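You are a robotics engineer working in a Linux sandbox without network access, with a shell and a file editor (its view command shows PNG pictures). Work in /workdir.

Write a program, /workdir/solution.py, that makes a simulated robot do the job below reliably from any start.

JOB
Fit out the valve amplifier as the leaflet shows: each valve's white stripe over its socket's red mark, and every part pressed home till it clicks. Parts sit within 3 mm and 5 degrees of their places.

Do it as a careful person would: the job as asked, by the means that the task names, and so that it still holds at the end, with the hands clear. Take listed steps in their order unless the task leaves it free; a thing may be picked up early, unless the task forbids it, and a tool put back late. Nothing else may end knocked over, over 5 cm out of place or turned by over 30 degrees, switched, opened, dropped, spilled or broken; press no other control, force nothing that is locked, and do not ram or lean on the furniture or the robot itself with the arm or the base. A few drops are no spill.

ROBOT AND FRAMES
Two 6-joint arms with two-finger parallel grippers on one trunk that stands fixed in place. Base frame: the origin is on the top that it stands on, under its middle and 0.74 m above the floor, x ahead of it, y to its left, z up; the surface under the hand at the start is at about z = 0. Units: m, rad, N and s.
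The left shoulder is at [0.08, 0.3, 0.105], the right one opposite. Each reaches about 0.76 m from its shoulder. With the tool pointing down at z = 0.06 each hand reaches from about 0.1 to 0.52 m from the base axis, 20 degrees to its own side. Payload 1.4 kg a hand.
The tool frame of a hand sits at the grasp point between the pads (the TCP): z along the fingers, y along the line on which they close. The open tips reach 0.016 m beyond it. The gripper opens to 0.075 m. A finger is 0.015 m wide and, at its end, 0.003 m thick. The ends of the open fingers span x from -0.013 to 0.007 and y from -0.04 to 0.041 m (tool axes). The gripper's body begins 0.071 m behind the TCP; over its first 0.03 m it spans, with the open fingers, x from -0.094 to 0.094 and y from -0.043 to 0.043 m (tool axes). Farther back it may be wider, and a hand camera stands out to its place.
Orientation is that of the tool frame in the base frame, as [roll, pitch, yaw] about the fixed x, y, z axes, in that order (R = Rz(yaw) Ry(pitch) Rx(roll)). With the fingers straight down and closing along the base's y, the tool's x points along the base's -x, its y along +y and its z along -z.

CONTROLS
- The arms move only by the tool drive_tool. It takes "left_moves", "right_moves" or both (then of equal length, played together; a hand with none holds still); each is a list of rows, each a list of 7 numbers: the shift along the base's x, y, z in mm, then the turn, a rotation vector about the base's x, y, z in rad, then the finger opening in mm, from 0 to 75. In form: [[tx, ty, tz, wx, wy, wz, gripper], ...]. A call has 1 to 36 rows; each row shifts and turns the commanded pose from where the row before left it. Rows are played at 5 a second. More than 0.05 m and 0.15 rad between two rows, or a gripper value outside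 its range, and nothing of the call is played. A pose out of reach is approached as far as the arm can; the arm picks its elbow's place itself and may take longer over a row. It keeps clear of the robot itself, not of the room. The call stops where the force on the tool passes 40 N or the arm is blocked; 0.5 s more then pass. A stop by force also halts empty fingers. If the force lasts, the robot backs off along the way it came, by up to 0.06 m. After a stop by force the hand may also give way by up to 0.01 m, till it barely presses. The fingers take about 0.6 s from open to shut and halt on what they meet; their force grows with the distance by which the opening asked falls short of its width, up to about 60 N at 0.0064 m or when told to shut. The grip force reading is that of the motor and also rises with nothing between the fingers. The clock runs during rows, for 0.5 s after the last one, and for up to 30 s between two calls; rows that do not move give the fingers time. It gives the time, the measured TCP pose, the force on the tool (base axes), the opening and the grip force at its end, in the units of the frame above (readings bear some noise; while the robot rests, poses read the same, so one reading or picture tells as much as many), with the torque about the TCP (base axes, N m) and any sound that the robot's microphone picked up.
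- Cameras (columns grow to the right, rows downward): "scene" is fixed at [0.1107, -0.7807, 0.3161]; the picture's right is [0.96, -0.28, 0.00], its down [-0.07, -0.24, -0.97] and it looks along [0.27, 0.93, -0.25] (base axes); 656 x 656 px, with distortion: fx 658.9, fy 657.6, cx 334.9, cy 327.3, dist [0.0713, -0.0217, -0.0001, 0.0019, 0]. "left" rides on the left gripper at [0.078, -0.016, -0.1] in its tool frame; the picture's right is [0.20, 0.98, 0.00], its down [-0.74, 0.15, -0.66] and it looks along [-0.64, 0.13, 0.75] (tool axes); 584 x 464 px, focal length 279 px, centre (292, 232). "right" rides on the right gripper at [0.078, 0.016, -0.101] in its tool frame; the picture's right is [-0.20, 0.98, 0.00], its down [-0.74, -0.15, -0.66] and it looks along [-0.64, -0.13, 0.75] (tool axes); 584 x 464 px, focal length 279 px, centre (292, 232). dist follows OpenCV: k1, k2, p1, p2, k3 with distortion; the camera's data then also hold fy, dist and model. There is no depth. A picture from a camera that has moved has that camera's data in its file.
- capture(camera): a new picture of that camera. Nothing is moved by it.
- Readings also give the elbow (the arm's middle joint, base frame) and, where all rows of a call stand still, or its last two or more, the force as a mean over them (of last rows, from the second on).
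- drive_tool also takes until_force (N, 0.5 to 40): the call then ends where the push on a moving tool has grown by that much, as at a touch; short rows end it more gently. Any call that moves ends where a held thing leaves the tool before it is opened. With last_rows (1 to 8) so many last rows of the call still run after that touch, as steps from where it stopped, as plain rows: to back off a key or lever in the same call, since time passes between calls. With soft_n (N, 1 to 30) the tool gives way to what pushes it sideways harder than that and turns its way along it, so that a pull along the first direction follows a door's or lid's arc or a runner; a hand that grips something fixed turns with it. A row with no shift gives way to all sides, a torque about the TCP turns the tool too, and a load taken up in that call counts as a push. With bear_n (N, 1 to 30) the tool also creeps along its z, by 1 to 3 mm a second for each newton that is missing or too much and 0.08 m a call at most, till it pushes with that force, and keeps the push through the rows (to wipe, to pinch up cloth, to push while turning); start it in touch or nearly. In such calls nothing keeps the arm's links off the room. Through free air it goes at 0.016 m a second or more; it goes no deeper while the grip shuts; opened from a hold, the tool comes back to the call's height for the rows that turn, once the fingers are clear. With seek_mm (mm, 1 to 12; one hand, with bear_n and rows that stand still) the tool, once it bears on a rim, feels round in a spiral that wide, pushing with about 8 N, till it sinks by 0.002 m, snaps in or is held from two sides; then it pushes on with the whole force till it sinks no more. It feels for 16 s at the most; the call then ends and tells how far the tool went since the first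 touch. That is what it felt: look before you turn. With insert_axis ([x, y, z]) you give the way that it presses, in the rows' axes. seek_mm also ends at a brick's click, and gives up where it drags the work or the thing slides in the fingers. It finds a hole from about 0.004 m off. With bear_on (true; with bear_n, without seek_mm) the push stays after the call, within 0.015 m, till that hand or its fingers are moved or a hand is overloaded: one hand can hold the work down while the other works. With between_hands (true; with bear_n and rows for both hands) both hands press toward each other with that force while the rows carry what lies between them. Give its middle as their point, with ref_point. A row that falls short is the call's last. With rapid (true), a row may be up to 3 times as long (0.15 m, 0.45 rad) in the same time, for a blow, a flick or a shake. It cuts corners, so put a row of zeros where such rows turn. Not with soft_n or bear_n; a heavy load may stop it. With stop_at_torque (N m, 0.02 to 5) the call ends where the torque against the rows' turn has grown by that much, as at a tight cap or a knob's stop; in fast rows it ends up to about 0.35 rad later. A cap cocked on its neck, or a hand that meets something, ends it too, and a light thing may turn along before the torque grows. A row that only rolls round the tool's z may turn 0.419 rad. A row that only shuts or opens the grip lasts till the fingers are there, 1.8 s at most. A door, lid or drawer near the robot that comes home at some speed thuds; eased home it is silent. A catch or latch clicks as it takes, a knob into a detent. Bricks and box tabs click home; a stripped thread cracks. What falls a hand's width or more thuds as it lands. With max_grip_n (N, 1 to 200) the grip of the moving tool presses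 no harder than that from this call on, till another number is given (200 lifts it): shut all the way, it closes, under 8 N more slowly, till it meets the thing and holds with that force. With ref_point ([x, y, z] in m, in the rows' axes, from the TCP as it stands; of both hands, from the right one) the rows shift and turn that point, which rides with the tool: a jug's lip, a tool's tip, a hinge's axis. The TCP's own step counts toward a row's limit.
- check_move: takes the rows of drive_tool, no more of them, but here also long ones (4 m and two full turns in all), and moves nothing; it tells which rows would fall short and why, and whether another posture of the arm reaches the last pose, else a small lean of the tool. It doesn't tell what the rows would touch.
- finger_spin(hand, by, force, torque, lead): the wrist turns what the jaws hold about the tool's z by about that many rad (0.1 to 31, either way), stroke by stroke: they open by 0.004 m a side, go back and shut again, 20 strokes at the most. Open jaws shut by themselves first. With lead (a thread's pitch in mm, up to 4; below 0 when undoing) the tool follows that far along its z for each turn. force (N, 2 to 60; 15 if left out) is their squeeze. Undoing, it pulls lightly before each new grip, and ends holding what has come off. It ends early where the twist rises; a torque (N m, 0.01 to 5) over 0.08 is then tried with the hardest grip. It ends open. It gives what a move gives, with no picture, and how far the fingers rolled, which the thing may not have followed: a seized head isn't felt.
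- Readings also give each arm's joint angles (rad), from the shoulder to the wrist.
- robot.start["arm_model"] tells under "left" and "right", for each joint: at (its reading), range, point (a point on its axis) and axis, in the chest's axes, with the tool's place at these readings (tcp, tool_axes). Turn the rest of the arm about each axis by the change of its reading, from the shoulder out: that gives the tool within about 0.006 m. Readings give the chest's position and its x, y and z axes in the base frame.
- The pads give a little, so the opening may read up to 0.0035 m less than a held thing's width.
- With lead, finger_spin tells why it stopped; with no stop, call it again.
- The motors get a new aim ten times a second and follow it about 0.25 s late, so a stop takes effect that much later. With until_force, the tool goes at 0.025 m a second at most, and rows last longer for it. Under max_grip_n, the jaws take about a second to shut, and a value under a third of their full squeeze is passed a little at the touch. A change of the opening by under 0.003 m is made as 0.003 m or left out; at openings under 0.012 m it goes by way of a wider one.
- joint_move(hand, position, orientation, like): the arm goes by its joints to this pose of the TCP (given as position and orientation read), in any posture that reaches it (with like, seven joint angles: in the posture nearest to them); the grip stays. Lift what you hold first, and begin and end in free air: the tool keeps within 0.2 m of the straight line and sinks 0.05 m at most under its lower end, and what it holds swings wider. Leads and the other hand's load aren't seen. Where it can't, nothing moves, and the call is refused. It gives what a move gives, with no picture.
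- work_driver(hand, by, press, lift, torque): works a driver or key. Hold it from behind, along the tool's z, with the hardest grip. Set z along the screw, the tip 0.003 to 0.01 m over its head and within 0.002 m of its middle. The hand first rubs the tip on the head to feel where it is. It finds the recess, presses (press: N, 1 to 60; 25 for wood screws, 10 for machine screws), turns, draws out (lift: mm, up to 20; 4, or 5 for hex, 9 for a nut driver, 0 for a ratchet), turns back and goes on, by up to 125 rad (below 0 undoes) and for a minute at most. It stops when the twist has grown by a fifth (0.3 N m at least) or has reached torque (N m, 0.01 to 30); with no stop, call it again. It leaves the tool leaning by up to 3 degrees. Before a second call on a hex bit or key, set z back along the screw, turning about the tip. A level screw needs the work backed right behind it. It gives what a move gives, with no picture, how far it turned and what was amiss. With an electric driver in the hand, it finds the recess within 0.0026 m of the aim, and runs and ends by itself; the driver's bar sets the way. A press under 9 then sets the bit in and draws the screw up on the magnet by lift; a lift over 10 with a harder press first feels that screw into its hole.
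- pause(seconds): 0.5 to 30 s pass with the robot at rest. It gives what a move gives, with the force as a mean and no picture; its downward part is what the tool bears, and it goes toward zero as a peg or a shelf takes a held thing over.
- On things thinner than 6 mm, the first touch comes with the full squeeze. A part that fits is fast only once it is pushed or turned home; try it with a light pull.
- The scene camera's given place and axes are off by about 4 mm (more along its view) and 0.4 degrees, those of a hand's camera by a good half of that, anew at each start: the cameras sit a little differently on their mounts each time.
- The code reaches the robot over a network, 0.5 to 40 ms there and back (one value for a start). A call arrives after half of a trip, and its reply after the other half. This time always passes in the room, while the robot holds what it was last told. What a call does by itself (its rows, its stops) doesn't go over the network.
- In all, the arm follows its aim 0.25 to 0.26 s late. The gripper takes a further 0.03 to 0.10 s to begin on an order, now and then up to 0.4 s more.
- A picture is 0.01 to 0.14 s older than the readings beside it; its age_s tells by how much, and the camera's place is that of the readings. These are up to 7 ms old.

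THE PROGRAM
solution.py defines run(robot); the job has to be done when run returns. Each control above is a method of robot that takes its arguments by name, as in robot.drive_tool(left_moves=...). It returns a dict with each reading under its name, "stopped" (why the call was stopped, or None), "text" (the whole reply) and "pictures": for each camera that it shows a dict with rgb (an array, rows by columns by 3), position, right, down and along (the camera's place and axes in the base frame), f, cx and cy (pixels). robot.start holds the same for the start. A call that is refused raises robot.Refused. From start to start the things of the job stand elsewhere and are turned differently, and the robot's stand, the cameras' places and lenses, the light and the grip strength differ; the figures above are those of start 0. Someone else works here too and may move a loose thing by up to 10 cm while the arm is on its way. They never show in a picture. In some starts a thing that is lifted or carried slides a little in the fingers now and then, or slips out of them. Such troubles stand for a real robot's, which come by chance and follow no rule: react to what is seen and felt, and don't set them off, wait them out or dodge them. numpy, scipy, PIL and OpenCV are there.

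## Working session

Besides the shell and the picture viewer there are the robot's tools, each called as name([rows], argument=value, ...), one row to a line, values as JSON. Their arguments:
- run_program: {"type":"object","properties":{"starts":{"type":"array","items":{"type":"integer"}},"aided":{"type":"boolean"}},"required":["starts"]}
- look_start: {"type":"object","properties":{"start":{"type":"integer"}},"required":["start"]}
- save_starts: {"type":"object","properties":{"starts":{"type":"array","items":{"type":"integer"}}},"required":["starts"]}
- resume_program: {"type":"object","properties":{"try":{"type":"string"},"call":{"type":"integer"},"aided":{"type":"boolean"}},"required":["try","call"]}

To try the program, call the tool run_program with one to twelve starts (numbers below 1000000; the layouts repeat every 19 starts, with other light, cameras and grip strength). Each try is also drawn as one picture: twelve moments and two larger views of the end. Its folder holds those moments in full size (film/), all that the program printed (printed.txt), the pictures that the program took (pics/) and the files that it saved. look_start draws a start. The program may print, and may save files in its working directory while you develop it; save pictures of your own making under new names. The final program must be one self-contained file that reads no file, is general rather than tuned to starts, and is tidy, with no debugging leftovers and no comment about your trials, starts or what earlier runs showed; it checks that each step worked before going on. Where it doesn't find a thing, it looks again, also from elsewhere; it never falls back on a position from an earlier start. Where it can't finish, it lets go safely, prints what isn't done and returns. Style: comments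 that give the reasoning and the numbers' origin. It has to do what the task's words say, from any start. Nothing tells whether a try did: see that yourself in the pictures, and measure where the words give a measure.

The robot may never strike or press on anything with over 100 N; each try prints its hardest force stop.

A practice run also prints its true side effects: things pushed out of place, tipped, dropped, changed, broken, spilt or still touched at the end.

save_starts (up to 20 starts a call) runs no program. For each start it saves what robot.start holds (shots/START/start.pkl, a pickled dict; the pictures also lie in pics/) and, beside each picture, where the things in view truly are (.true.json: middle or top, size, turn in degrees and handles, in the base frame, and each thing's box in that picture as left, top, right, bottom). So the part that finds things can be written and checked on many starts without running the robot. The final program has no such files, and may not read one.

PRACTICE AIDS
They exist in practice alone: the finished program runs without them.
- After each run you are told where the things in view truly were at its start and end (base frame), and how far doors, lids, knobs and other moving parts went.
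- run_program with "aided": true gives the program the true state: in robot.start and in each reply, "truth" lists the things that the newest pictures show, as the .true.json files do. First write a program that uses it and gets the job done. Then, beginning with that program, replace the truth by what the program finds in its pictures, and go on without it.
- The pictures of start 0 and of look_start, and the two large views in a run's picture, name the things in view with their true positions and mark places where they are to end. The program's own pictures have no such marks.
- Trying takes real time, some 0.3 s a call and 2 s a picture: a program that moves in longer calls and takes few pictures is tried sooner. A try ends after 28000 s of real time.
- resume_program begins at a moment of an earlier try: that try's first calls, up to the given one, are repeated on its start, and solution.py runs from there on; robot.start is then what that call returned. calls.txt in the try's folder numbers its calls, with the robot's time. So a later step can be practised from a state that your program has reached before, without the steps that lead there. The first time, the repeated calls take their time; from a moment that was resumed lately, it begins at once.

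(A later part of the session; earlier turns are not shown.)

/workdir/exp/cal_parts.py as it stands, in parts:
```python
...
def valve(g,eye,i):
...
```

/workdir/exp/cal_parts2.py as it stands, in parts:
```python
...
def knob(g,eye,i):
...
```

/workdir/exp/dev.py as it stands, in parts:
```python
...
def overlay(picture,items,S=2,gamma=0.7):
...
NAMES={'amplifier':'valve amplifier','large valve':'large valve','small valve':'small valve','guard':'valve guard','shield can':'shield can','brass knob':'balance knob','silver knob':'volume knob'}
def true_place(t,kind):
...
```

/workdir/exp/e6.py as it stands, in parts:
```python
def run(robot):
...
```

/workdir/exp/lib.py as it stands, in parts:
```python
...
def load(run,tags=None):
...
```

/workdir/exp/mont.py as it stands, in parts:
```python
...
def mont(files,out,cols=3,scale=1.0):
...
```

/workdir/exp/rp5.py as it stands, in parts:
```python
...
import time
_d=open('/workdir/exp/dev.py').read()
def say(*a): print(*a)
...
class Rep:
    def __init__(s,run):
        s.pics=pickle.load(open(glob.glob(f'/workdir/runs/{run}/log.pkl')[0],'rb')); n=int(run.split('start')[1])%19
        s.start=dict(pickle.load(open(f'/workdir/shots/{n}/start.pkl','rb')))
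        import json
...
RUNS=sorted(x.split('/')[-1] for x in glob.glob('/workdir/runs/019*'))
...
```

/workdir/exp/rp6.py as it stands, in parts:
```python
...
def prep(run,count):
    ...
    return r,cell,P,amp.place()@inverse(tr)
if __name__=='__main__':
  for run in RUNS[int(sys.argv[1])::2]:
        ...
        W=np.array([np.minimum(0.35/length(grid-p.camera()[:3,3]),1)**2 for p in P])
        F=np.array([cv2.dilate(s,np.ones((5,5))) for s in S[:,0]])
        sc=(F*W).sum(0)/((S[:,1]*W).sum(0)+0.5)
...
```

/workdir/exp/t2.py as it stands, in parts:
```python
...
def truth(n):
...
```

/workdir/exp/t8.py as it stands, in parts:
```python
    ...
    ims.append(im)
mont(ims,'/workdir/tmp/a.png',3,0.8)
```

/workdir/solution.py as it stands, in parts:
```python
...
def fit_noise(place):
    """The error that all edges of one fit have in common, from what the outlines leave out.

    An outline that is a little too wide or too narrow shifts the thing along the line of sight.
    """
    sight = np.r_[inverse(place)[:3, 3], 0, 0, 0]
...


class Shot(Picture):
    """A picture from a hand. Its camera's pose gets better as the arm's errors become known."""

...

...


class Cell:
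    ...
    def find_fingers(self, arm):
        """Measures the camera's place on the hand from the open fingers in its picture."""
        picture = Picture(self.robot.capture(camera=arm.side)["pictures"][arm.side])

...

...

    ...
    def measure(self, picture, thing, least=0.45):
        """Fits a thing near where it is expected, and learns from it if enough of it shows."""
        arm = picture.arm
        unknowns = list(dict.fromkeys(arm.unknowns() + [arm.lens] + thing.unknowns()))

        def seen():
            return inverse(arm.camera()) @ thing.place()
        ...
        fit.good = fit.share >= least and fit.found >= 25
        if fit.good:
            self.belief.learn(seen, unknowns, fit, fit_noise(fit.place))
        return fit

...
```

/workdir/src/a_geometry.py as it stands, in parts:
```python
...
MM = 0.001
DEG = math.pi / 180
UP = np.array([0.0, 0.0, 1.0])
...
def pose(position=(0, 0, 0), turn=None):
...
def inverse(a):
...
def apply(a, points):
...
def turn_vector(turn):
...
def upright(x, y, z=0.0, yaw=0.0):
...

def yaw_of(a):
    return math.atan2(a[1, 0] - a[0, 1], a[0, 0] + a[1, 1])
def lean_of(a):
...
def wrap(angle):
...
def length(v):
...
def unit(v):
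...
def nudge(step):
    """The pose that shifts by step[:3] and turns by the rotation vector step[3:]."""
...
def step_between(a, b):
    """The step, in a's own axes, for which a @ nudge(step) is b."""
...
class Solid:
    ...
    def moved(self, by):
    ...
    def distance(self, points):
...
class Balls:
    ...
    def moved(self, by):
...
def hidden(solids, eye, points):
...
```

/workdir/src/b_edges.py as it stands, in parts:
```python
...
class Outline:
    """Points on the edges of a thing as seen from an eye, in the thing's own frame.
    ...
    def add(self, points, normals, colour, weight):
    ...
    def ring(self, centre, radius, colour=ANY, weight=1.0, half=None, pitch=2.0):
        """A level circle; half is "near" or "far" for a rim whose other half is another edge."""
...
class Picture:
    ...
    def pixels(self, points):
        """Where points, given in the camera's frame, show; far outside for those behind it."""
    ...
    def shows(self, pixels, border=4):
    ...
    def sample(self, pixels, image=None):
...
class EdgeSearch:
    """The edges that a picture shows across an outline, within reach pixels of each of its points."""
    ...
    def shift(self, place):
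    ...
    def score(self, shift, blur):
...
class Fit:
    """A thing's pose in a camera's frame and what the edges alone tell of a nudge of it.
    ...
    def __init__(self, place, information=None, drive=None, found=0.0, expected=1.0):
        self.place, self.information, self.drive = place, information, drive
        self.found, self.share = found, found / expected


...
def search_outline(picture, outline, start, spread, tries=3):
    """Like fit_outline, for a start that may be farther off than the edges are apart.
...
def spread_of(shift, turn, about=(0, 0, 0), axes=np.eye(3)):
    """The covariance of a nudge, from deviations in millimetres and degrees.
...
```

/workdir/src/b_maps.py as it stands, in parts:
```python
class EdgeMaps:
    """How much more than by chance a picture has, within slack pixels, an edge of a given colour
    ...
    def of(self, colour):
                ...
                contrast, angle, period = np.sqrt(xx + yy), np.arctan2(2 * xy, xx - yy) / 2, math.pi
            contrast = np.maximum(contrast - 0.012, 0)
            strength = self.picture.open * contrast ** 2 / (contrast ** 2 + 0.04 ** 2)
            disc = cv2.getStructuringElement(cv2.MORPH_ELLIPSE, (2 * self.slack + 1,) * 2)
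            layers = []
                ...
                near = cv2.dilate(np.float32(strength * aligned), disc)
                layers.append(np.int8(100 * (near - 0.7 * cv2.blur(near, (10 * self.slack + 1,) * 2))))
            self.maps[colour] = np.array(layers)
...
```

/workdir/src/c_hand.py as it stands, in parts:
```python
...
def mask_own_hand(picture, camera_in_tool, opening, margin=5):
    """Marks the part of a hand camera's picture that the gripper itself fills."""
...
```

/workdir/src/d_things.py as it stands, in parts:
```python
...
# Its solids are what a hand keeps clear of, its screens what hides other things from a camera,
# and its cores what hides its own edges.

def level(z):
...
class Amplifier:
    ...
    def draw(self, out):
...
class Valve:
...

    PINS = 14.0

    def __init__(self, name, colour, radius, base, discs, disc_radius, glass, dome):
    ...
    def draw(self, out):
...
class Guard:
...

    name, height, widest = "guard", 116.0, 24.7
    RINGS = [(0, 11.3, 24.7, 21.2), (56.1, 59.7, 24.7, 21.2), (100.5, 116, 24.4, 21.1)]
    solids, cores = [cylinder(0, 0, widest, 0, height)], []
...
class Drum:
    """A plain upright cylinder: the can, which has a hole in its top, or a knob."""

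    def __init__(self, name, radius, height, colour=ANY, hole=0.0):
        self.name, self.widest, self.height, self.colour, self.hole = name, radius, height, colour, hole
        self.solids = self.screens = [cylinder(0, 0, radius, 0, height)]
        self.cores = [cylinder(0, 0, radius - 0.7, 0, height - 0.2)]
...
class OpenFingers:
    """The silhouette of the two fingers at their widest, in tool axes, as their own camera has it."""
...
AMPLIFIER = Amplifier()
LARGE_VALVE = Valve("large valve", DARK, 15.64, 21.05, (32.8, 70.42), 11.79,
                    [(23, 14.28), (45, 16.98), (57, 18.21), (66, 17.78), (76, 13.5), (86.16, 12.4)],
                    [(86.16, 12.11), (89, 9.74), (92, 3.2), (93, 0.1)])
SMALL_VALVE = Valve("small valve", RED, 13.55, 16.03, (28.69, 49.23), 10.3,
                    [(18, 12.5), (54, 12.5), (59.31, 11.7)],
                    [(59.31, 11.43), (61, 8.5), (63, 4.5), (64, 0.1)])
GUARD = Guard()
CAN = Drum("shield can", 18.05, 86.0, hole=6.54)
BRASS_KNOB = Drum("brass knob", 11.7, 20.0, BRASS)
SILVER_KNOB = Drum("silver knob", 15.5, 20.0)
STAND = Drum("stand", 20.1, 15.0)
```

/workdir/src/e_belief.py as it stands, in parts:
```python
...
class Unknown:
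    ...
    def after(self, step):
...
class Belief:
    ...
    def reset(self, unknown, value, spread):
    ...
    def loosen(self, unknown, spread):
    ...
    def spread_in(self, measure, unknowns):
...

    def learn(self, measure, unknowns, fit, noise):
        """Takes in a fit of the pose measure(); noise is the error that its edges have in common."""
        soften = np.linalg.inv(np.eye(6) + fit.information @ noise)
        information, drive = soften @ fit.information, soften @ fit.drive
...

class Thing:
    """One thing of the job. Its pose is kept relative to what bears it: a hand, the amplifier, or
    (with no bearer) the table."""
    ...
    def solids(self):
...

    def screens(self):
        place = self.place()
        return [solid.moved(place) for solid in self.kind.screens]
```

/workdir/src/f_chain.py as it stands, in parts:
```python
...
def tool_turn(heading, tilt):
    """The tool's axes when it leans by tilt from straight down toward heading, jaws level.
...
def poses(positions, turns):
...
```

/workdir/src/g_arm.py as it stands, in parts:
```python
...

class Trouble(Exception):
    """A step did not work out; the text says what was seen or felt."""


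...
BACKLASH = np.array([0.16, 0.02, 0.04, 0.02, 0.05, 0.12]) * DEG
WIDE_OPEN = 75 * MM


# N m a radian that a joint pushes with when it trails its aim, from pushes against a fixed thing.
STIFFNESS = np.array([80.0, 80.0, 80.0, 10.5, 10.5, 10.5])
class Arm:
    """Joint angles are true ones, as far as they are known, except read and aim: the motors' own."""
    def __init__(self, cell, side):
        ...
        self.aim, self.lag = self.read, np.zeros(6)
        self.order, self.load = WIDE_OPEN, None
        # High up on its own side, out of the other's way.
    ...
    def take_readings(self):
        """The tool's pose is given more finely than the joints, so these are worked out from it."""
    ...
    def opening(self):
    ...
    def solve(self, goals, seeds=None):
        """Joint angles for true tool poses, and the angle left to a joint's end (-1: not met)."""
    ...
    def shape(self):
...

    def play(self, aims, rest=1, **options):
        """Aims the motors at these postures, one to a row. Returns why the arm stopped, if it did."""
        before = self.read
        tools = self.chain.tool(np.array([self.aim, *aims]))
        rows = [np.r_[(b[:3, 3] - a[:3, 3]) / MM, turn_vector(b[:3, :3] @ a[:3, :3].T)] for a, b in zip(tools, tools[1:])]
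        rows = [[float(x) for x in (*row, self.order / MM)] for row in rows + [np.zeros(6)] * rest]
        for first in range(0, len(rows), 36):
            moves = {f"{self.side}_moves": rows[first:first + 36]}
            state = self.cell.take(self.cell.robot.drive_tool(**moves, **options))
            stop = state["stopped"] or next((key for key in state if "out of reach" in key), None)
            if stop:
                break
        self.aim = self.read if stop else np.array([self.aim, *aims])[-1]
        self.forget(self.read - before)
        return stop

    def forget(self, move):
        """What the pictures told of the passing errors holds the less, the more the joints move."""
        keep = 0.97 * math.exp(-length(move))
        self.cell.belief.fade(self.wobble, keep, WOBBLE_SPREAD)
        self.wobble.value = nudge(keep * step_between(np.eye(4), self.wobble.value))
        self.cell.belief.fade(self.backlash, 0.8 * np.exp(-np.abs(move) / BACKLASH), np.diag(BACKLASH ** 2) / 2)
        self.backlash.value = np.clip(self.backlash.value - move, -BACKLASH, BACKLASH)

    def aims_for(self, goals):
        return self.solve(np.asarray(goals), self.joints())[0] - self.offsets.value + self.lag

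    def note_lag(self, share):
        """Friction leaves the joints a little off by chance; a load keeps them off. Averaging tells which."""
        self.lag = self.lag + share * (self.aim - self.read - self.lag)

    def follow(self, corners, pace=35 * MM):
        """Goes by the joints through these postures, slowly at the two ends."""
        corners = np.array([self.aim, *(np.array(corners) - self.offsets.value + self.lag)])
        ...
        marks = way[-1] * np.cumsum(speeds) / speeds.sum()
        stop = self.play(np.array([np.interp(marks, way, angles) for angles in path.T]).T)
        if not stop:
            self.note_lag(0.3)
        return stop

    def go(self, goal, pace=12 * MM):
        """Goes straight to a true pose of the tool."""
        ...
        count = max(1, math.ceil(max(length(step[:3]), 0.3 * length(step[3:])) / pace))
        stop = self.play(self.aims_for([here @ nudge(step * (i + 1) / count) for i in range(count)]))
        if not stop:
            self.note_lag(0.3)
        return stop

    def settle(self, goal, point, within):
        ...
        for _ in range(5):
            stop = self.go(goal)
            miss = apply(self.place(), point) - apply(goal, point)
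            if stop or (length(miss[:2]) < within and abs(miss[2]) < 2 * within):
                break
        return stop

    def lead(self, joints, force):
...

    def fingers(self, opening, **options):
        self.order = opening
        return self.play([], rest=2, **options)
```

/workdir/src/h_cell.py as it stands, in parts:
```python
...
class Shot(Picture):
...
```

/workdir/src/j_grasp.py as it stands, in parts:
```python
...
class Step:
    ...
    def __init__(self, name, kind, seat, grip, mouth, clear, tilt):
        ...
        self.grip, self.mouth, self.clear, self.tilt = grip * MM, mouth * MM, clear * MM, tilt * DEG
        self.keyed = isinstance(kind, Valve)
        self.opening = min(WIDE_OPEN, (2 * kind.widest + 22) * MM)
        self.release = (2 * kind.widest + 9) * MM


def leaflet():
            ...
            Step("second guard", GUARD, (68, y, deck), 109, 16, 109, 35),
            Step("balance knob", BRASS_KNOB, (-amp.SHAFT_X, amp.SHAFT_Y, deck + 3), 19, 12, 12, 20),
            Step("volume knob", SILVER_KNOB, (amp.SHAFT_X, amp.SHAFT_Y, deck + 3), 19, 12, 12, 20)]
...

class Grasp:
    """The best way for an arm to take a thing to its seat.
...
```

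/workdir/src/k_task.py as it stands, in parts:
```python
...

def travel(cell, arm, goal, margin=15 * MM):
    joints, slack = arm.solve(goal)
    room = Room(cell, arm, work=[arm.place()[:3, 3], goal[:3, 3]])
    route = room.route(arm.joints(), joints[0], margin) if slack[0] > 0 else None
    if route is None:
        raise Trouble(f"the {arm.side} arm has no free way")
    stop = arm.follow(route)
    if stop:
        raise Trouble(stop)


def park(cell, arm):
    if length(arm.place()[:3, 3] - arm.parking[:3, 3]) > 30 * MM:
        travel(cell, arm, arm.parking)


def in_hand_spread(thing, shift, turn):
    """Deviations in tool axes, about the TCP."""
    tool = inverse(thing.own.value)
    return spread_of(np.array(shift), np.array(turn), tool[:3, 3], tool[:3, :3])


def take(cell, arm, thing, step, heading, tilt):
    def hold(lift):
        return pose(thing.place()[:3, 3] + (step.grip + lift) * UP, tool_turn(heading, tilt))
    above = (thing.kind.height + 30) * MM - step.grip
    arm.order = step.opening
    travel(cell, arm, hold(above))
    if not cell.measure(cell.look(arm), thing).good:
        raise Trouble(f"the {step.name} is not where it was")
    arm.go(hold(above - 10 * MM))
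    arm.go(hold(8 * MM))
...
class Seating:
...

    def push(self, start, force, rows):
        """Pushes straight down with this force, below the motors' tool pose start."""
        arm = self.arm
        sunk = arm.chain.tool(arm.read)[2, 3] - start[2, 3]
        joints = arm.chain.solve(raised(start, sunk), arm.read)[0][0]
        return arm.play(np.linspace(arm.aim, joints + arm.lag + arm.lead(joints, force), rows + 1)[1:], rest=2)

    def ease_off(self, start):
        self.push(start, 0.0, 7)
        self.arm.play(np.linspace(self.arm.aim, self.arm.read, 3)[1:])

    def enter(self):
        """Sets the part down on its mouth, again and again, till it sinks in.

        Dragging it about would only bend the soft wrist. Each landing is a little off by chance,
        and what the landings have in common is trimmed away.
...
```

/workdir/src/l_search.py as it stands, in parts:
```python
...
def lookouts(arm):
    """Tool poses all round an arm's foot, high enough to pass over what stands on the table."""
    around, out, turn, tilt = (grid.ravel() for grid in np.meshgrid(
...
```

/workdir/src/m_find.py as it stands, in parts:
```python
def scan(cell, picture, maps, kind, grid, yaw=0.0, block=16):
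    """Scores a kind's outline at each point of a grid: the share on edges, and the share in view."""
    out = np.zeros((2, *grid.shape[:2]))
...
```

```bash
cd /workdir/exp && python3 - <<'EOF'
s=open('rp6.py').read()
a=s.index("        F=np.array(")
s=s[:a]+'''        sc=(np.array([cv2.dilate(s,np.ones((5,5))) for s in S[:,0]-0.2*S[:,1]])*W).sum(0)
        for t in cell.things:
            for so in t.solids(): sc[so.distance(grid+0.01*UP)<(kind.widest-4)*MM]=-9
        sc=cv2.blur(sc,(3,3))
        trs=[(D@true_place(t,kind))[:2,3] for t in r.truth if t['name']==NAMES[kind.name]]; out=[]; add=[]
        for k in range(len(trs)+3):
            i=np.unravel_index(np.argmax(sc),sc.shape); d=min(length(grid[i][:2]-t) for t in trs)
            place=upright(*grid[i]); sh=[]
            for v in np.argsort(-(S[:,1]*W)[:,i[0],i[1]])[:3]:
                if S[v,1][i]<0.3: continue
                p=P[v]; f=search_outline(p,cell.outline(kind,place,p.neighbour),inverse(p.camera())@place,spread_of(np.array([5,5,2.5]),np.array([0.7,0.7,0.1])))
                sh.append('%.0f'%(f.share*100))
            out.append('%.2f(%.1f)%s[%s]'%(sc[i],(S[:,1]*W).sum(0)[i],'*%.0f'%(d*1e3) if d<0.012 else '@%d,%d'%tuple(grid[i][:2]*1e3),' '.join(sh)))
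            if d<0.012: add.append(grid[i])
            sc[length(grid-grid[i])<0.03]=-9
        for g in add:
            cell.add(kind,upright(*g),spread_of(3,1))
            if isinstance(kind,Valve): cell.add(STAND,upright(*g[:2],0.004),spread_of(3,1))
        print(run[9:],kind.name[:6],' '.join(out),flush=True)
'''
open('rp6.py','w').write(s)
EOF
export OMP_NUM_THREADS=1; (python3 rp6.py 0 > ../tmp/o0.txt 2>&1 &  python3 rp6.py 1 > ../tmp/o1.txt 2>&1; wait); cat ../tmp/o0.txt ../tmp/o1.txt | sort -k2,2 -s
```

```text
20 brass  0.56(1.1)*4[92 93 95] 0.41(3.7)@335,56[64 81 78] 0.40(1.5)@566,125[50 44 62] 0.31(1.5)@-15,62[46 65]
24 brass  1.50(3.0)*3[83 93 91] 0.27(2.2)@-12,62[37 36 67] 0.26(1.1)@473,308[74 74 14] 0.23(1.5)@203,293[33 43 38]
31 brass  0.36(0.8)*3[73 75] 0.23(0.9)@398,149[0 68 99] 0.17(1.7)@530,-120[30 36 30] 0.16(1.7)@110,-135[24 26]
36 brass  0.75(1.5)*4[87 85 85] 0.26(3.0)@260,83[3 78 71] 0.25(2.1)@482,-87[63 67 0] 0.17(1.1)@551,-216[81 54 1]
22 brass  0.71(1.5)*2[91 81 81] 0.21(0.3)@473,59[72] 0.21(1.6)@494,-177[78 44 41] 0.18(2.5)@422,-162[44 0 27]
27 brass  0.96(2.0)*4[80 81 76] 0.23(1.7)@212,284[36 30 33] 0.22(2.3)@206,80[4 73 81] 0.21(1.7)@0,56[36 44]
33 brass  0.87(1.8)*2[84 81 84] 0.32(1.1)@341,332[28 58 60] 0.23(2.9)@380,-117[56 6 0] 0.22(2.0)@245,278[39 40 33]
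20 guard 0.94(2.9)*1[65 55 79] 0.76(2.8)*3[58 75 47] 0.00(0.3)@569,278[11] 0.00(0.0)@599,278[] 0.00(0.0)@569,323[]
24 guard 0.48(1.7)*4[53 71 51] 0.42(1.8)*6[51 48 54] 0.00(0.0)@569,338[] 0.00(0.0)@599,338[] 0.00(0.9)@521,305[3 2 3]
31 guard 0.40(2.1)*3[36 31 62] 0.40(1.6)*5[39 43 54] 0.01(0.0)@-97,-30[] 0.00(0.3)@521,305[3] 0.00(0.3)@551,305[5]
36 guard 0.72(2.8)*2[44 62 47] 0.70(2.5)*3[52 64 57] 0.00(0.4)@569,254[1 0] 0.00(0.0)@596,239[] 0.00(0.0)@593,275[]
22 guard 1.22(4.4)*3[50 69 58] 0.85(3.1)*5[55 64 37] 0.00(0.3)@281,-424[3 2] 0.00(0.0)@311,-424[] 0.00(0.2)@281,-460[6]
27 guard 0.62(2.8)*4[52 55 59] 0.54(2.5)*2[47 52 56] 0.00(0.3)@329,-436[3] 0.00(0.0)@353,-457[] 0.00(0.3)@-100,401[1]
33 guard 0.70(2.8)*3[54 56 54] 0.56(2.1)*6[52 56 71] 0.00(0.5)@569,257[4 0] 0.00(0.3)@599,257[4] 0.00(0.2)@89,-231[]
20 large  0.51(1.8)*3[62 65 65] 0.51(1.7)*5[60 69 69] 0.09(1.8)@518,95[25 25 36] 0.09(1.4)@503,140[29 32 40] 0.09(2.0)@284,356[12 39 37]
24 large  0.50(1.7)*6[62 75 71] 0.48(1.4)*8[72 63 73] 0.15(1.9)@431,248[36 39 44] 0.13(1.9)@314,260[26 23 27] 0.13(1.3)@470,293[70 63 64]
31 large  0.28(0.9)*7[63 58 56] 0.19(1.7)@473,-156[21 50 41] 0.13(0.9)@308,386[27 30 34] 0.12(0.9)@362,353[38 40 40] 0.09(0.0)@395,404[]
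36 large  0.62(1.8)*2[77 65 71] 0.39(1.3)*6[77 66 62] 0.17(1.6)@440,233[45 35 35] 0.17(1.2)@530,-216[44 60 48] 0.09(2.1)@380,230[25 34 39]
22 large  0.42(1.5)*4[60 64 65] 0.36(1.3)*7[60 62 66] 0.21(0.9)@575,-30[46 45 65] 0.09(1.8)@419,-195[19 40 44] 0.08(1.6)@500,-171[54 60 43]
27 large  0.65(2.4)*1[67 64 58] 0.38(2.0)*2[34 56 59] 0.17(2.1)@380,233[18 36 35] 0.14(2.6)@425,-219[39 41 65] 0.11(1.7)@311,224[27 30 29]
33 large  0.67(2.4)*4[54 62 66] 0.46(1.7)*4[50 63 62] 0.17(2.3)@473,-255[26 25 58] 0.14(2.5)@377,269[15 34 35] 0.12(2.6)@326,299[19 25 26]
20 shield 0.78(2.0)*2[83 71] 0.19(3.0)@455,56[37 44 33] 0.19(1.2)@50,281[43 38] 0.18(1.6)@563,-54[49 55 41]
24 shield 0.43(1.5)*3[79 34] 0.20(1.6)@437,-258[48 73 32] 0.16(1.3)@41,284[36 40 44] 0.13(1.1)@554,-99[45 33 32]
31 shield 0.88(3.0)*4[70 65 62] 0.24(2.0)@401,-204[55 38] 0.18(1.6)@41,284[37 38 35] 0.17(1.1)@476,-198[57 55 84]
36 shield 0.95(3.0)*3[81 67 64] 0.31(3.3)@353,-222[52 31 47] 0.18(1.0)@530,-216[63 61] 0.16(2.2)@410,-282[33 24 84]
22 shield 1.48(4.6)*4[68 76 65] 0.33(1.7)@419,-192[69 46 56] 0.20(1.6)@506,-171[75 94 54] 0.18(4.7)@338,-165[35 29 31]
27 shield 0.49(1.7)*4[76 41] 0.16(0.9)@512,-240[80 23] 0.13(1.1)@62,287[37 37 27] 0.12(2.5)@425,-219[54 42 38]
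33 shield 0.72(2.4)*1[65 77 52] 0.20(2.0)@581,-132[45 45 39] 0.18(0.6)@581,-285[79] 0.17(2.4)@572,-72[37 28 29]
20 silver 0.31(1.5)@566,131[59 55 65] 0.29(3.5)@338,59[38 66 63] 0.29(2.4)@506,89[56 56 53] 0.26(1.1)@266,428[60 43 43]
24 silver 0.32(0.4)@473,305[14] 0.30(2.4)@221,170[53 72 0] 0.25(1.7)@-24,53[25 38] 0.22(3.0)@236,224[8 32 52]
31 silver 0.47(1.7)*7[63 59] 0.25(0.7)@233,311[100 0 97] 0.22(0.0)@368,305[] 0.19(1.0)@401,146[68 17 78]
36 silver 0.30(2.2)@377,224[46 46 64] 0.29(3.2)@263,83[17 64 60] 0.21(1.7)@251,227[47 36 47] 0.18(1.6)@518,-216[68 0 27]
22 silver 0.73(2.0)*1[76 64] 0.27(0.8)@332,437[71 78] 0.21(0.7)@473,62[83 54 0] 0.19(2.2)@416,-192[26 77 51]
27 silver 0.27(2.5)@428,257[35 45 33] 0.23(1.8)@248,215[37 37 50] 0.23(1.5)@-3,53[35 52] 0.23(2.1)@377,230[47 44 45]
33 silver 0.30(1.1)@416,323[40 91 93] 0.30(1.2)@341,335[47 62 66] 0.26(1.2)@371,320[35 43 46] 0.25(2.0)@248,281[37 45 39]
20 small  0.39(2.0)*3[49 52 50] 0.06(2.4)@497,59[31 28 23] 0.06(2.3)@350,-171[26 0 29] 0.06(2.0)@512,-45[21 27 26]
24 small  0.47(1.9)*3[48 55 52] 0.07(1.0)@536,-294[48 7 32] 0.04(0.6)@470,302[26 25 30] 0.03(1.3)@431,-258[27 12 56]
31 small  0.26(0.9)*1[40 43 37] 0.09(1.5)@494,-147[17 46 41] 0.08(0.4)@572,-174[44] 0.07(0.7)@287,296[30 27 22]
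36 small  0.60(2.5)*8[62 49 47] 0.13(1.1)@539,-213[45 62 0] 0.03(1.6)@434,266[28 20 24] 0.03(1.4)@443,-246[31 21 36]
22 small  0.45(2.0)*4[51 45 47] 0.09(1.2)@527,-171[49 27 44] 0.08(1.5)@566,-30[30 21 22] 0.07(2.6)@422,-159[36 37 25]
27 small  0.32(1.5)*4[46 40 41] 0.03(1.1)@527,-243[39 11 39] 0.03(0.9)@581,-78[25 19] 0.01(1.0)@578,-135[28 18]
33 small  0.61(2.5)*3[45 50 51] 0.12(0.7)@569,-282[58] 0.04(0.9)@572,182[26 26] 0.03(0.7)@599,-288[35 48]
```

```bash
cd /workdir/exp && cat > rp7.py <<'EOF'
from rp6 import *
kind=eval(sys.argv[1]); ims=[]
for run in RUNS:
    r,cell,P,D=prep(run,15); row=[]
    t=[t for t in r.truth if t['name']==NAMES[kind.name]][-1]; place=D@true_place(t,kind)
    for n,p in enumerate(P):
        seen=inverse(p.camera())@place; px=p.pixels(apply(seen,kind.height/2*MM*UP))
        if not p.shows(px,10): continue
        ol=cell.outline(kind,place,p.neighbour); f=search_outline(p,ol,seen,spread_of(np.array([5,5,2.5]),np.array([0.7,0.7,0.1])))
        h=int(max(kind.height,30)*0.9); im=overlay(p,[(ol(inverse(f.place)[:3,3]),f.place)] if len(sys.argv)<3 else [],3); im=cv2.copyMakeBorder(im,300,300,300,300,0)
        x,y=(px*3+300).astype(int); im=cv2.resize(im[y-3*h:y+3*h,x-3*h:x+3*h][::-1,::-1],(170,170))
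        cv2.putText(im,'%s/%d %.2f d%.2f'%(run[9:],n,f.share,length(seen[:3,3])),(2,12),0,0.42,(0,255,255),1); row.append(im)
    ims+=(row+[np.zeros((170,170,3),np.uint8)]*7)[:7]
mont(ims,'/workdir/tmp/a.png',7)
EOF
python3 rp7.py SILVER_KNOB
```

```text
(no output)
```

View /workdir/tmp/a.png

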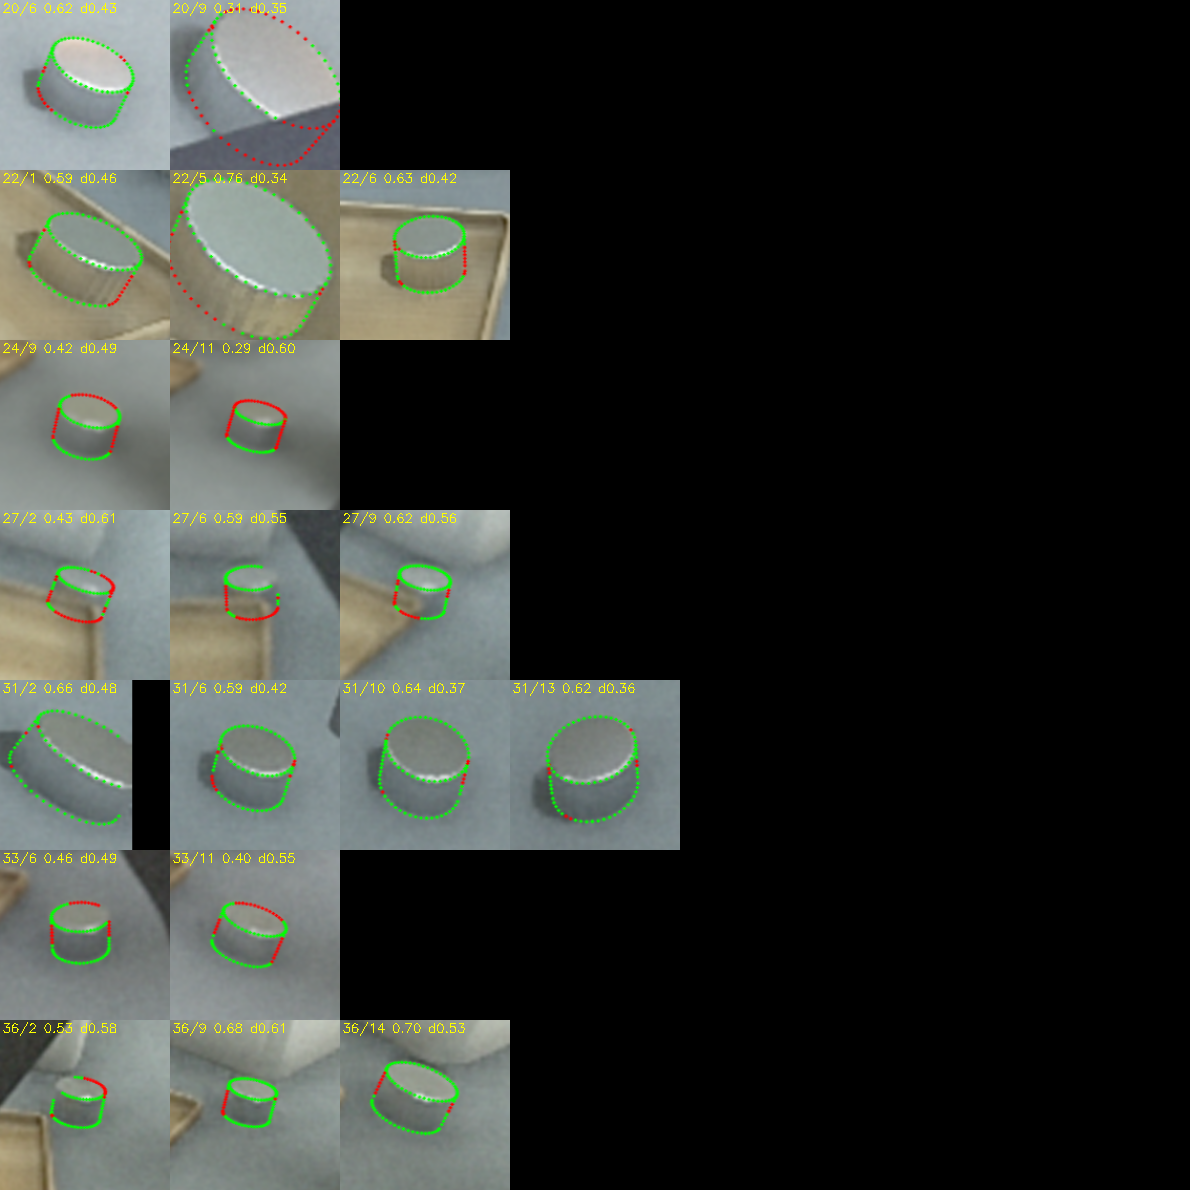

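```bash
cd /workdir && python3 - <<'EOF'
p='src/b_maps.py'; s=open(p).read()
s=s.replace('''            contrast = np.maximum(contrast - 0.012, 0)
            strength = self.picture.open * contrast ** 2 / (contrast ** 2 + 0.04 ** 2)
''','''            # On a plain table a faint edge tells as much as a strong one does amid clutter.
            usual = K0 + K1 * cv2.blur(contrast, (10 * self.slack + 1,) * 2)
            strength = self.picture.open * contrast ** 3 / (contrast ** 3 + usual ** 3)
''').replace("near - 0.7 *","near - K2 *")
open(p,'w').write(s)
s=open('exp/rp6.py').read()
a=s.index("if __name__")
s=s[:a]+'''
import lib
def test(run,K):
    lib.K0,lib.K1,lib.K2=K
    r,cell,P,D=prep(run,15); P=P[3:]
    maps=[EdgeMaps(p,2) for p in P]; res={}
    for kind,z in ((GUARD,4),(LARGE_VALVE,19),(SMALL_VALVE,19),(CAN,4),(BRASS_KNOB,2),(SILVER_KNOB,2)):
        grid=area_of((-0.1,-0.46),(0.6,0.5),0.003)+z*MM*UP
        S=np.array([scan(cell,p,m,kind,grid) for p,m in zip(P,maps)])
        W=np.array([np.minimum(0.35/length(grid-p.camera()[:3,3]),1)**2 for p in P])
        ok=np.ones(grid.shape[:2],bool)
        for t in cell.things:
            for so in t.solids(): ok&=so.distance(grid+0.01*UP)>(kind.widest-4)*MM
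        trs=list({tuple(np.round(t['centre'][:2],2)):(D@true_place(t,kind))[:3,3] for t in r.truth if t['name']==NAMES[kind.name]}.values())
        res[kind.name]=(S.astype(np.float16),W.astype(np.float16),ok,trs)
        for g in trs:
            cell.add(kind,upright(*g),spread_of(3,1))
            if isinstance(kind,Valve): cell.add(STAND,upright(*g[:2],0.004),spread_of(3,1))
    pickle.dump(res,open(f'/workdir/tmp/sc_{run}.pkl','wb'))
if __name__=='__main__':
  for run in RUNS[int(sys.argv[1])::2]: test(run,eval(sys.argv[2]))
'''
open('exp/rp6.py','w').write(s)
EOF
cat > exp/rp8.py <<'EOF'
from rp5 import *
grid=area_of((-0.1,-0.46),(0.6,0.5),0.003)
R={run:pickle.load(open(f'/workdir/tmp/sc_{run}.pkl','rb')) for run in RUNS}
for name in R[RUNS[0]]:
  for tau in eval(sys.argv[1]):
    T=[];F=[]
    for run in RUNS:
        S,W,ok,trs=R[run][name]; S=S.astype(np.float32); W=W.astype(np.float32)
        sc=(np.array([cv2.dilate(s,np.ones((5,5))) for s in S[:,0]-tau*S[:,1]])*W).sum(0); sc=cv2.blur(sc,(3,3)); E=(S[:,1]*W).sum(0)
        d=np.min([length(grid[...,:2]-t[:2]) for t in trs],0)
        for t in trs:
            m=np.where(length(grid[...,:2]-t[:2])<0.01,sc,-9); i=np.unravel_index(np.argmax(m),m.shape); T.append('%.0f/%.1f'%(m[i]*100,E[i]))
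        m=np.where(ok&(d>0.03),sc,-9); i=np.unravel_index(np.argmax(m),m.shape); F.append('%.0f/%.1f'%(m[i]*100,E[i])+('@%d,%d'%tuple(grid[i][:2]*1e3) if len(sys.argv)>2 else ''))
    print(name[:6],tau,'T',' '.join(T[::1+len(T)//8]),'  F',' '.join(F))
EOF
cd exp; export OMP_NUM_THREADS=1; (python3 rp6.py 0 "(0.006,1.0,1.0)" &  python3 rp6.py 1 "(0.006,1.0,1.0)"; wait); python3 rp8.py "(0.2,0.3)"
```

```text
guard 0.2 T 115/4.0 88/4.1 59/2.3 78/3.9 49/2.6 46/2.0 80/3.3   F 0/0.1 0/0.1 0/0.0 0/0.1 0/0.1 0/0.1 0/0.1
guard 0.3 T 75/4.0 45/4.0 36/2.3 39/3.9 23/2.5 25/2.0 47/3.3   F 0/0.3 0/0.1 0/0.0 0/0.1 0/0.1 0/0.1 0/0.2
large  0.2 T 44/2.5 39/1.7 34/2.3 36/3.0 29/2.1 50/2.6 35/2.1   F 2/0.1 5/1.4 2/1.1 10/3.5 8/1.7 5/0.4 4/1.5
large  0.3 T 19/2.5 17/1.7 11/2.3 7/2.9 9/2.1 23/2.6 14/2.1   F 1/0.1 1/0.1 0/0.1 0/0.1 1/0.3 2/0.1 1/0.0
small  0.2 T 25/2.0 31/2.0 35/1.9 25/2.0 29/1.9 41/2.5 58/3.4   F 1/0.1 9/1.8 4/1.5 7/2.0 12/1.8 11/1.9 5/1.6
small  0.3 T 6/2.0 11/2.0 15/1.9 5/2.0 10/1.9 16/2.5 25/3.4   F 0/0.1 0/0.1 0/0.3 1/0.1 0/0.0 0/0.7 1/0.1
shield 0.2 T 90/2.8 142/4.6 75/2.4 83/3.0 80/3.2 83/3.1 133/4.5   F 7/1.2 15/1.3 7/1.2 7/0.8 10/1.7 13/0.7 5/1.3
shield 0.3 T 61/2.8 96/4.6 51/2.4 52/3.0 47/3.2 52/3.1 88/4.5   F 2/0.7 2/1.3 0/0.7 0/0.1 1/0.0 7/0.7 1/0.1
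brass  0.2 T 46/1.1 72/1.9 171/3.9 82/1.9 66/1.7 87/2.2 74/1.8   F 23/3.7 27/2.3 27/1.9 25/2.1 36/2.6 21/3.1 26/2.8
brass  0.3 T 35/1.1 53/1.9 131/3.9 63/1.9 49/1.7 66/2.1 56/1.8   F 12/1.1 11/0.3 10/1.9 3/2.1 10/2.6 14/3.1 6/1.3
silver 0.2 T 30/1.9 57/2.0 10/0.9 29/1.2 75/2.6 17/1.0 39/1.4   F 13/3.6 19/2.4 20/0.7 17/1.8 15/0.7 19/3.0 14/0.9
silver 0.3 T 11/1.9 35/1.8 1/0.9 16/1.2 48/2.6 7/1.0 24/1.4   F 3/0.6 10/0.9 10/0.7 3/1.8 10/0.6 11/3.0 6/0.9
```

```bash
cd /workdir && sed -n '15,152p' runs/016_start10/log.txt | grep -v "amplifier" | grep -B1 -A7 "peck" | sed 's/sur \[[^]]*\]//' | cut -c1-190 | head -70
```

```text
  #36 l 6 [279.5 135.6 128.2] F [ 0.5 -0.8  7.7] w35.4 
   peck 0 spot [0. 0.] trim [0. 0.] landed [ 1.4 -0.2  0.3] depth 0.2
  #37 l 10 [279.7 136.1 126.3] F [-0.7  0.8  0.8] w35.4 
  #38 l 6 [279.7 137.1 124. ] F [-0.4 -0.2  6.7] w35.4 
   peck 1 spot [-0.  0.] trim [-0.7  0.1] landed [ 0.2  1.1 -2. ] depth 4.3
  #39 l 5 [279.5 137.5 119.9] F [-0.  -1.1  9.6] w35.4 
  #40 l 5 [278.9 137.6 117.8] F [-0.2 -0.5 16.1] w35.4 
  #41 l 5 [278.5 139.  116. ] F [ 0.2 -0.4 19.1] w35.4 
  #42 l 5 [277.1 139.9 109.8] F [-0.9 -0.3 20.9] w35.4 {'heard': 'snap'}
  #43 l 9 [280.  137.  114.5] F [-1.9 -1.1  3. ] w35.4 
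  #44 l 3 [279.8 137.  114.7] F [-0.4 -0.7  0.9] w35.4 
  see #45 l large val 0.73 107   [274.5 128.6  62.1] y-44.8 l0.5 rel [0.1 0.5 0.2] y0.2 l0.4 | T [274. 129.  48. 155.] -45.0 0
--
  #66 l 6 [374.5  38.3 126.1] F [ 0.6 -0.   6.3] w35.4 
   peck 0 spot [0. 0.] trim [0. 0.] landed [ 0.1  0.8 -2.2] depth 4.4
  #67 l 5 [374.2  38.9 120.9] F [ 1.3 -0.9 11.3] w35.4 
  #68 l 5 [373.7  39.7 119.3] F [-0.6  0.5 15.9] w35.4 
  #69 l 5 [373.2  40.9 114.4] F [-0.9 -0.1 18.7] w35.4 {'heard': 'snap'}
  #70 l 9 [374.6  38.9 116.8] F [-0.6  0.8  0.7] w35.4 
  #71 l 3 [374.6  39.  117. ] F [ 0.5 -0.7 -0.4] w35.4 
  see #72 l large val 0.81 119   [370.7  32.   62.1] y-45.2 l0.4 rel [0.3 0.4 0.2] y-0.0 l0.4 | T [370.  32.  48. 155.] -45.0 0
  see #73 r large val 0.52 11 BAD  [274.3 128.4  61.9] y-45.0 l0.0  | T [274. 129.  48. 155.] -45.0 0
--
  #102 l 6 [324.1  85.5 117.1] F [ 1.2 -0.3  7.4] w24.1 
   peck 0 spot [0. 0.] trim [0. 0.] landed [ 1.5 -0.8  0.8] depth -0.6
  #103 l 10 [324.1  86.6 116.8] F [ 0.4 -0.8  0.9] w24.1 
  #104 l 6 [324.6  86.4 113.4] F [-1.   0.9  3.7] w24.1 
   peck 1 spot [-0.  0.] trim [-0.7  0.4] landed [-0.   0.1  0.1] depth 3.2
  #105 l 5 [324.5  86.6 108.9] F [ 0.9 -0.6  9.2] w24.1 
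  #106 l 5 [324.5  87.6 106.9] F [-0.1 -0.1 14.1] w24.1 
  #107 l 5 [323.9  88.1 102.3] F [-0.3 -0.3 17.6] w24.1 {'heard': 'snap'}
  #108 l 9 [324.1  86.  103.9] F [ 0.4 -1.   0.8] w24.1 
  #109 l 3 [323.7  85.7 103.9] F [0.2 0.1 0.2] w24.1 
  see #110 l large val 0.70 76   [274.4 128.5  62.1] y-45.6 l0.4  | T [274. 129.  48. 155.] -45.0 0
  see #110 l large val 0.65 28   [370.2  32.   62.1] y-44.7 l0.2  | T [370.  32.  48. 155.] -45.0 0
```

```bash
cd /workdir && python3 - <<'EOF'
p='src/b_maps.py'; s=open(p).read()
s=s.replace("K0 + K1 * cv2.blur","0.006 + cv2.blur").replace("near - K2 * cv2","near - cv2")
open(p,'w').write(s)

p='src/b_edges.py'; s=open(p).read()
s=s.replace('''        self.found, self.share = found, found / expected
''','''        self.found, self.expected, self.share = found, expected, found / expected
        # True fits have shares of 0.5 to 0.9; an outline laid on other things has up to 0.35.
        self.good = self.share >= 0.4 and found >= 12
''')
open(p,'w').write(s)

p='src/d_things.py'; s=open(p).read()
s=s.replace('"brass knob", 11.7','"brass knob", 11.6')
open(p,'w').write(s)

p='src/e_belief.py'; s=open(p).read()
s=s.replace('''    def learn(self, measure, unknowns, fit, noise):
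        """Takes in a fit of the pose measure(); noise is the error that its edges have in common."""
''','''    def learn(self, measure, unknowns, fit, noise):
        """Takes in a fit of the pose measure(); noise is the error that its edges have in common."""
''')
s=s.replace('''class Thing:
''','''def plausibility(fit, expected, spread):
    """The log likelihood of a fit, but for a constant, if its pose is expected with this spread."""
    pull = fit.drive + fit.information @ step_between(expected, fit.place)
    widen = np.eye(6) + spread @ fit.information
    return (pull @ np.linalg.solve(widen, spread @ pull) - np.linalg.slogdet(widen)[1]) / 2


class Thing:
''')
a=s.index("\n    def screens(self):")
s=s[:a]
open(p,'w').write(s)

p='src/g_arm.py'; s=open(p).read()
s=s.replace('''class Trouble(Exception):
    """A step did not work out; the text says what was seen or felt."""
''','''class Trouble(Exception):
    """A step did not work out; the text says what was seen or felt."""
''')
a=s.index("    def play(self"); b=s.index("    def forget(self")
s=s[:a]+'''    def play(self, aims, rest=1, **options):
        """Aims the motors at these postures, one to a row. Returns why the arm stopped, if it did."""
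        before = self.read
        tools = self.chain.tool(np.array([self.aim, *aims]))
        rows = [np.r_[(b[:3, 3] - a[:3, 3]) / MM, turn_vector(b[:3, :3] @ a[:3, :3].T)] for a, b in zip(tools, tools[1:])]
        rows = [[float(x) for x in (*row, self.order / MM)] for row in rows + [np.zeros(6)] * rest]
        for first in range(0, len(rows), 36):
            moves = {f"{self.side}_moves": rows[first:first + 36]}
            state = self.cell.take(self.cell.robot.drive_tool(**moves, **options))
            stop = state["stopped"] or next((key for key in state if "out of reach" in key), None)
            if stop:
                break
        self.aim = self.read if stop else np.array([self.aim, *aims])[-1]
        self.forget(self.read - before)
        if self.load and not self.grips(self.load.kind):
            lost, self.load = self.load, None
            self.cell.things.remove(lost)
            raise Trouble(f"the {lost.kind.name} has left the hand")
        return stop

    def move(self, aims):
        """Plays a move through free air."""
        stop = self.play(aims)
        if stop:
            raise Trouble(f"the {self.side} arm stopped: {stop}")
        # Friction leaves the joints a little off by chance; a load keeps them off. Averaging tells which.
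        self.lag = self.lag + 0.3 * (self.aim - self.read - self.lag)

    def grips(self, kind):
        """The pads give up to 3.5 mm, and a valve's glass is 2 mm slimmer than its widest part."""
        return -6 * MM < self.opening() - 2 * kind.widest * MM < 4 * MM

'''+s[b:]
a=s.index("    def note_lag(self"); b=s.index("    def follow(self")
s=s[:a]+s[b:]
s=s.replace('''        stop = self.play(np.array([np.interp(marks, way, angles) for angles in path.T]).T)
        if not stop:
            self.note_lag(0.3)
        return stop
''','''        self.move(np.array([np.interp(marks, way, angles) for angles in path.T]).T)
''')
s=s.replace('''        stop = self.play(self.aims_for([here @ nudge(step * (i + 1) / count) for i in range(count)]))
        if not stop:
            self.note_lag(0.3)
        return stop
''','''        self.move(self.aims_for([here @ nudge(step * (i + 1) / count) for i in range(count)]))
''')
s=s.replace('''            stop = self.go(goal)
            miss = apply(self.place(), point) - apply(goal, point)
            if stop or (length(miss[:2]) < within and abs(miss[2]) < 2 * within):
                break
        return stop
''','''            self.go(goal)
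            miss = apply(self.place(), point) - apply(goal, point)
            if length(miss[:2]) < within and abs(miss[2]) < 2 * within:
                break
''')
s=s.replace('''    def fingers(self, opening, **options):
        self.order = opening
        return self.play([], rest=2, **options)
''','''    def push(self, start, force, rows):
        """Pushes straight down with this force, below the motors' tool pose start."""
        sunk = self.chain.tool(self.read)[2, 3] - start[2, 3]
        joints = self.chain.solve(raised(start, sunk), self.read)[0][0]
        return self.play(np.linspace(self.aim, joints + self.lag + self.lead(joints, force), rows + 1)[1:], rest=2)

    def ease_off(self, start):
        """Takes the strain out of the arm, so that it does not spring when the fingers open."""
        self.push(start, 0.0, 7)
        self.play(np.linspace(self.aim, self.read, 3)[1:])

    def fingers(self, opening):
        self.order = opening
        self.play([], rest=2, max_grip_n=GRIP_FORCE)
''')
s=s.replace("WIDE_OPEN = 75 * MM\n\n\n","WIDE_OPEN = 75 * MM\n# Enough for a firm push on a part; a valve's glass bears it.\nGRIP_FORCE = 45.0\n")
s=s.replace('''    def aims_for(self, goals):
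        return self.solve(np.asarray(goals), self.joints())[0] - self.offsets.value + self.lag
''','''    def aims_for(self, goals):
        joints, slack = self.solve(np.asarray(goals), self.joints())
        if slack.min() < 0:
            raise Trouble(f"the {self.side} arm does not reach")
        return joints - self.offsets.value + self.lag
''')
open(p,'w').write(s)

p='src/a_geometry.py'; s=open(p).read()
s=s.replace('''def yaw_of(a):''','''def raised(a, by):
    return pose(by * UP) @ a


def yaw_of(a):''')
open(p,'w').write(s)
EOF
cat > src/h_cell.py <<'EOF'


# ---------------------------------------------------------------- the work cell

def fit_noise(place):
    """The error that all edges of one fit have in common, from what the outlines leave out.

    An outline that is a little too wide or too narrow shifts the thing along the line of sight.
    """
    sight = np.r_[inverse(place)[:3, 3], 0, 0, 0]
    return spread_of(np.array([0.2, 0.2, 0.3]), 0.15) + 0.006 ** 2 * np.outer(sight, sight)


class Shot(Picture):
    """A picture from a hand. Its camera's pose gets better as the arm's errors become known."""

    def __init__(self, cell, arm):
        super().__init__(cell.capture(arm))
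        self.arm, self.angles, self.backlash = arm, arm.read, arm.backlash.value
        self.neighbour = cell.other(arm).shape()
        mask_own_hand(self, arm.lens.value, arm.opening())

    def fresh(self):
        return length(self.arm.read - self.angles) < 0.002

    def camera(self):
        arm = self.arm
        if self.fresh():
            return arm.place() @ arm.lens.value
        return arm.foot.value @ arm.chain.tool(self.angles + self.backlash + arm.offsets.value) @ arm.lens.value


class Cell:
    def __init__(self, robot):
        self.robot, self.state, self.clicks = robot, robot.start, 0
        self.belief, self.things, self.amplifier = Belief(), [], None
        self.arms = [Arm(self, "left"), Arm(self, "right")]

    def hear(self, reply):
        self.clicks += any(word in str(reply.get("heard")) for word in ("snap", "click"))
        return reply

    def take(self, state):
        self.state = self.hear(state)
        for arm in self.arms:
            arm.take_readings()
        return state

    def capture(self, arm):
        return self.hear(self.robot.capture(camera=arm.side))["pictures"][arm.side]

    def other(self, arm):
        return self.arms[1 - self.arms.index(arm)]

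    def add(self, kind, place, spread):
        self.things.append(Thing(self.belief, kind, place, spread))
        return self.things[-1]

    def loose(self):
        """The parts that stand on the table or a tray."""
        return [thing for thing in self.things if not thing.bearer and thing.kind not in (AMPLIFIER, STAND)]

    def fitted(self):
        return [thing for thing in self.things if thing.bearer is self.amplifier]

    def find_fingers(self, arm):
        """Measures the camera's place on the hand from the open fingers in its picture."""
        def table(eye):
            out = Outline(eye)
            OpenFingers().draw(out)
            return out.table()

        def seen():
            return inverse(arm.lens.value)
        fit = search_outline(Picture(self.capture(arm)), table, seen(), self.belief.spread_in(seen, [arm.lens]))
        if fit.share > 0.6:
            self.belief.learn(seen, [arm.lens], fit, spread_of(0.4, 0.5))
        return fit.share > 0.6

    def outline(self, kind, place, neighbour, thing=None):
        """Gives the table of the edges of a kind, or a thing, at a place, as far as the other
        things and the neighbouring arm leave them in view."""
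        back = inverse(place)
        screens = kind.cores + [neighbour.moved(back)]
        for other in self.things:
            if other is not thing:
                relative = other.own.value if thing and other.bearer is thing else back @ other.place()
                screens += [screen.moved(relative) for screen in other.kind.screens]

        def table(eye):
            out = Outline(eye)
            kind.draw(out)
            return out.table(screens)
        return table

    def measure(self, picture, thing, jump=None):
        """Fits a thing near where it is expected, and learns from it if enough of it shows.

        jump is the covariance of a sudden move, such as a slide in the fingers. It is allowed for
        only where the picture speaks for one.
        """
        arm = picture.arm
        unknowns = list(dict.fromkeys(arm.unknowns() + [arm.lens] + thing.unknowns()))

        def seen():
            return inverse(picture.camera()) @ thing.place()
        outline = self.outline(thing.kind, thing.place(), picture.neighbour, thing)
        noise = fit_noise(seen())
        if not picture.fresh():
            noise = noise + spread_of(1.0, 0.3, inverse(seen())[:3, 3])
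        spread = self.belief.spread_in(seen, unknowns) + noise
        reach = 2 * spread + spread_of(1.0, 0.5)
        fit = search_outline(picture, outline, seen(), reach)
        if jump is not None:
            far = search_outline(picture, outline, seen(), reach + jump)
            if far.share > max(fit.share + 0.1, 0.5):
                fit = far
            if fit.good and plausibility(fit, seen(), spread + jump) > plausibility(fit, seen(), spread) + 6:
                self.belief.loosen(thing.own, jump)
        if fit.good:
            self.belief.learn(seen, unknowns, fit, noise)
        return fit
EOF
python3 - <<'EOF'
p='/workdir/src/i_plan.py'; s=open(p).read()
s+='''

def travel(cell, arm, goal, margin=15 * MM):
    """Takes the tool to a pose. Out of a tight spot, and into one, it goes slowly and plumb."""
    room = Room(cell, arm, max(arm.order, arm.opening()), work=[arm.place()[:3, 3], goal[:3, 3]])
    lifts = np.arange(0, 0.17, 0.02)
    ladders = []
    for end, seed in ((arm.place(), arm.joints()), (goal, None)):
        joints, slack = arm.solve(np.array([raised(end, lift) for lift in lifts]), seed)
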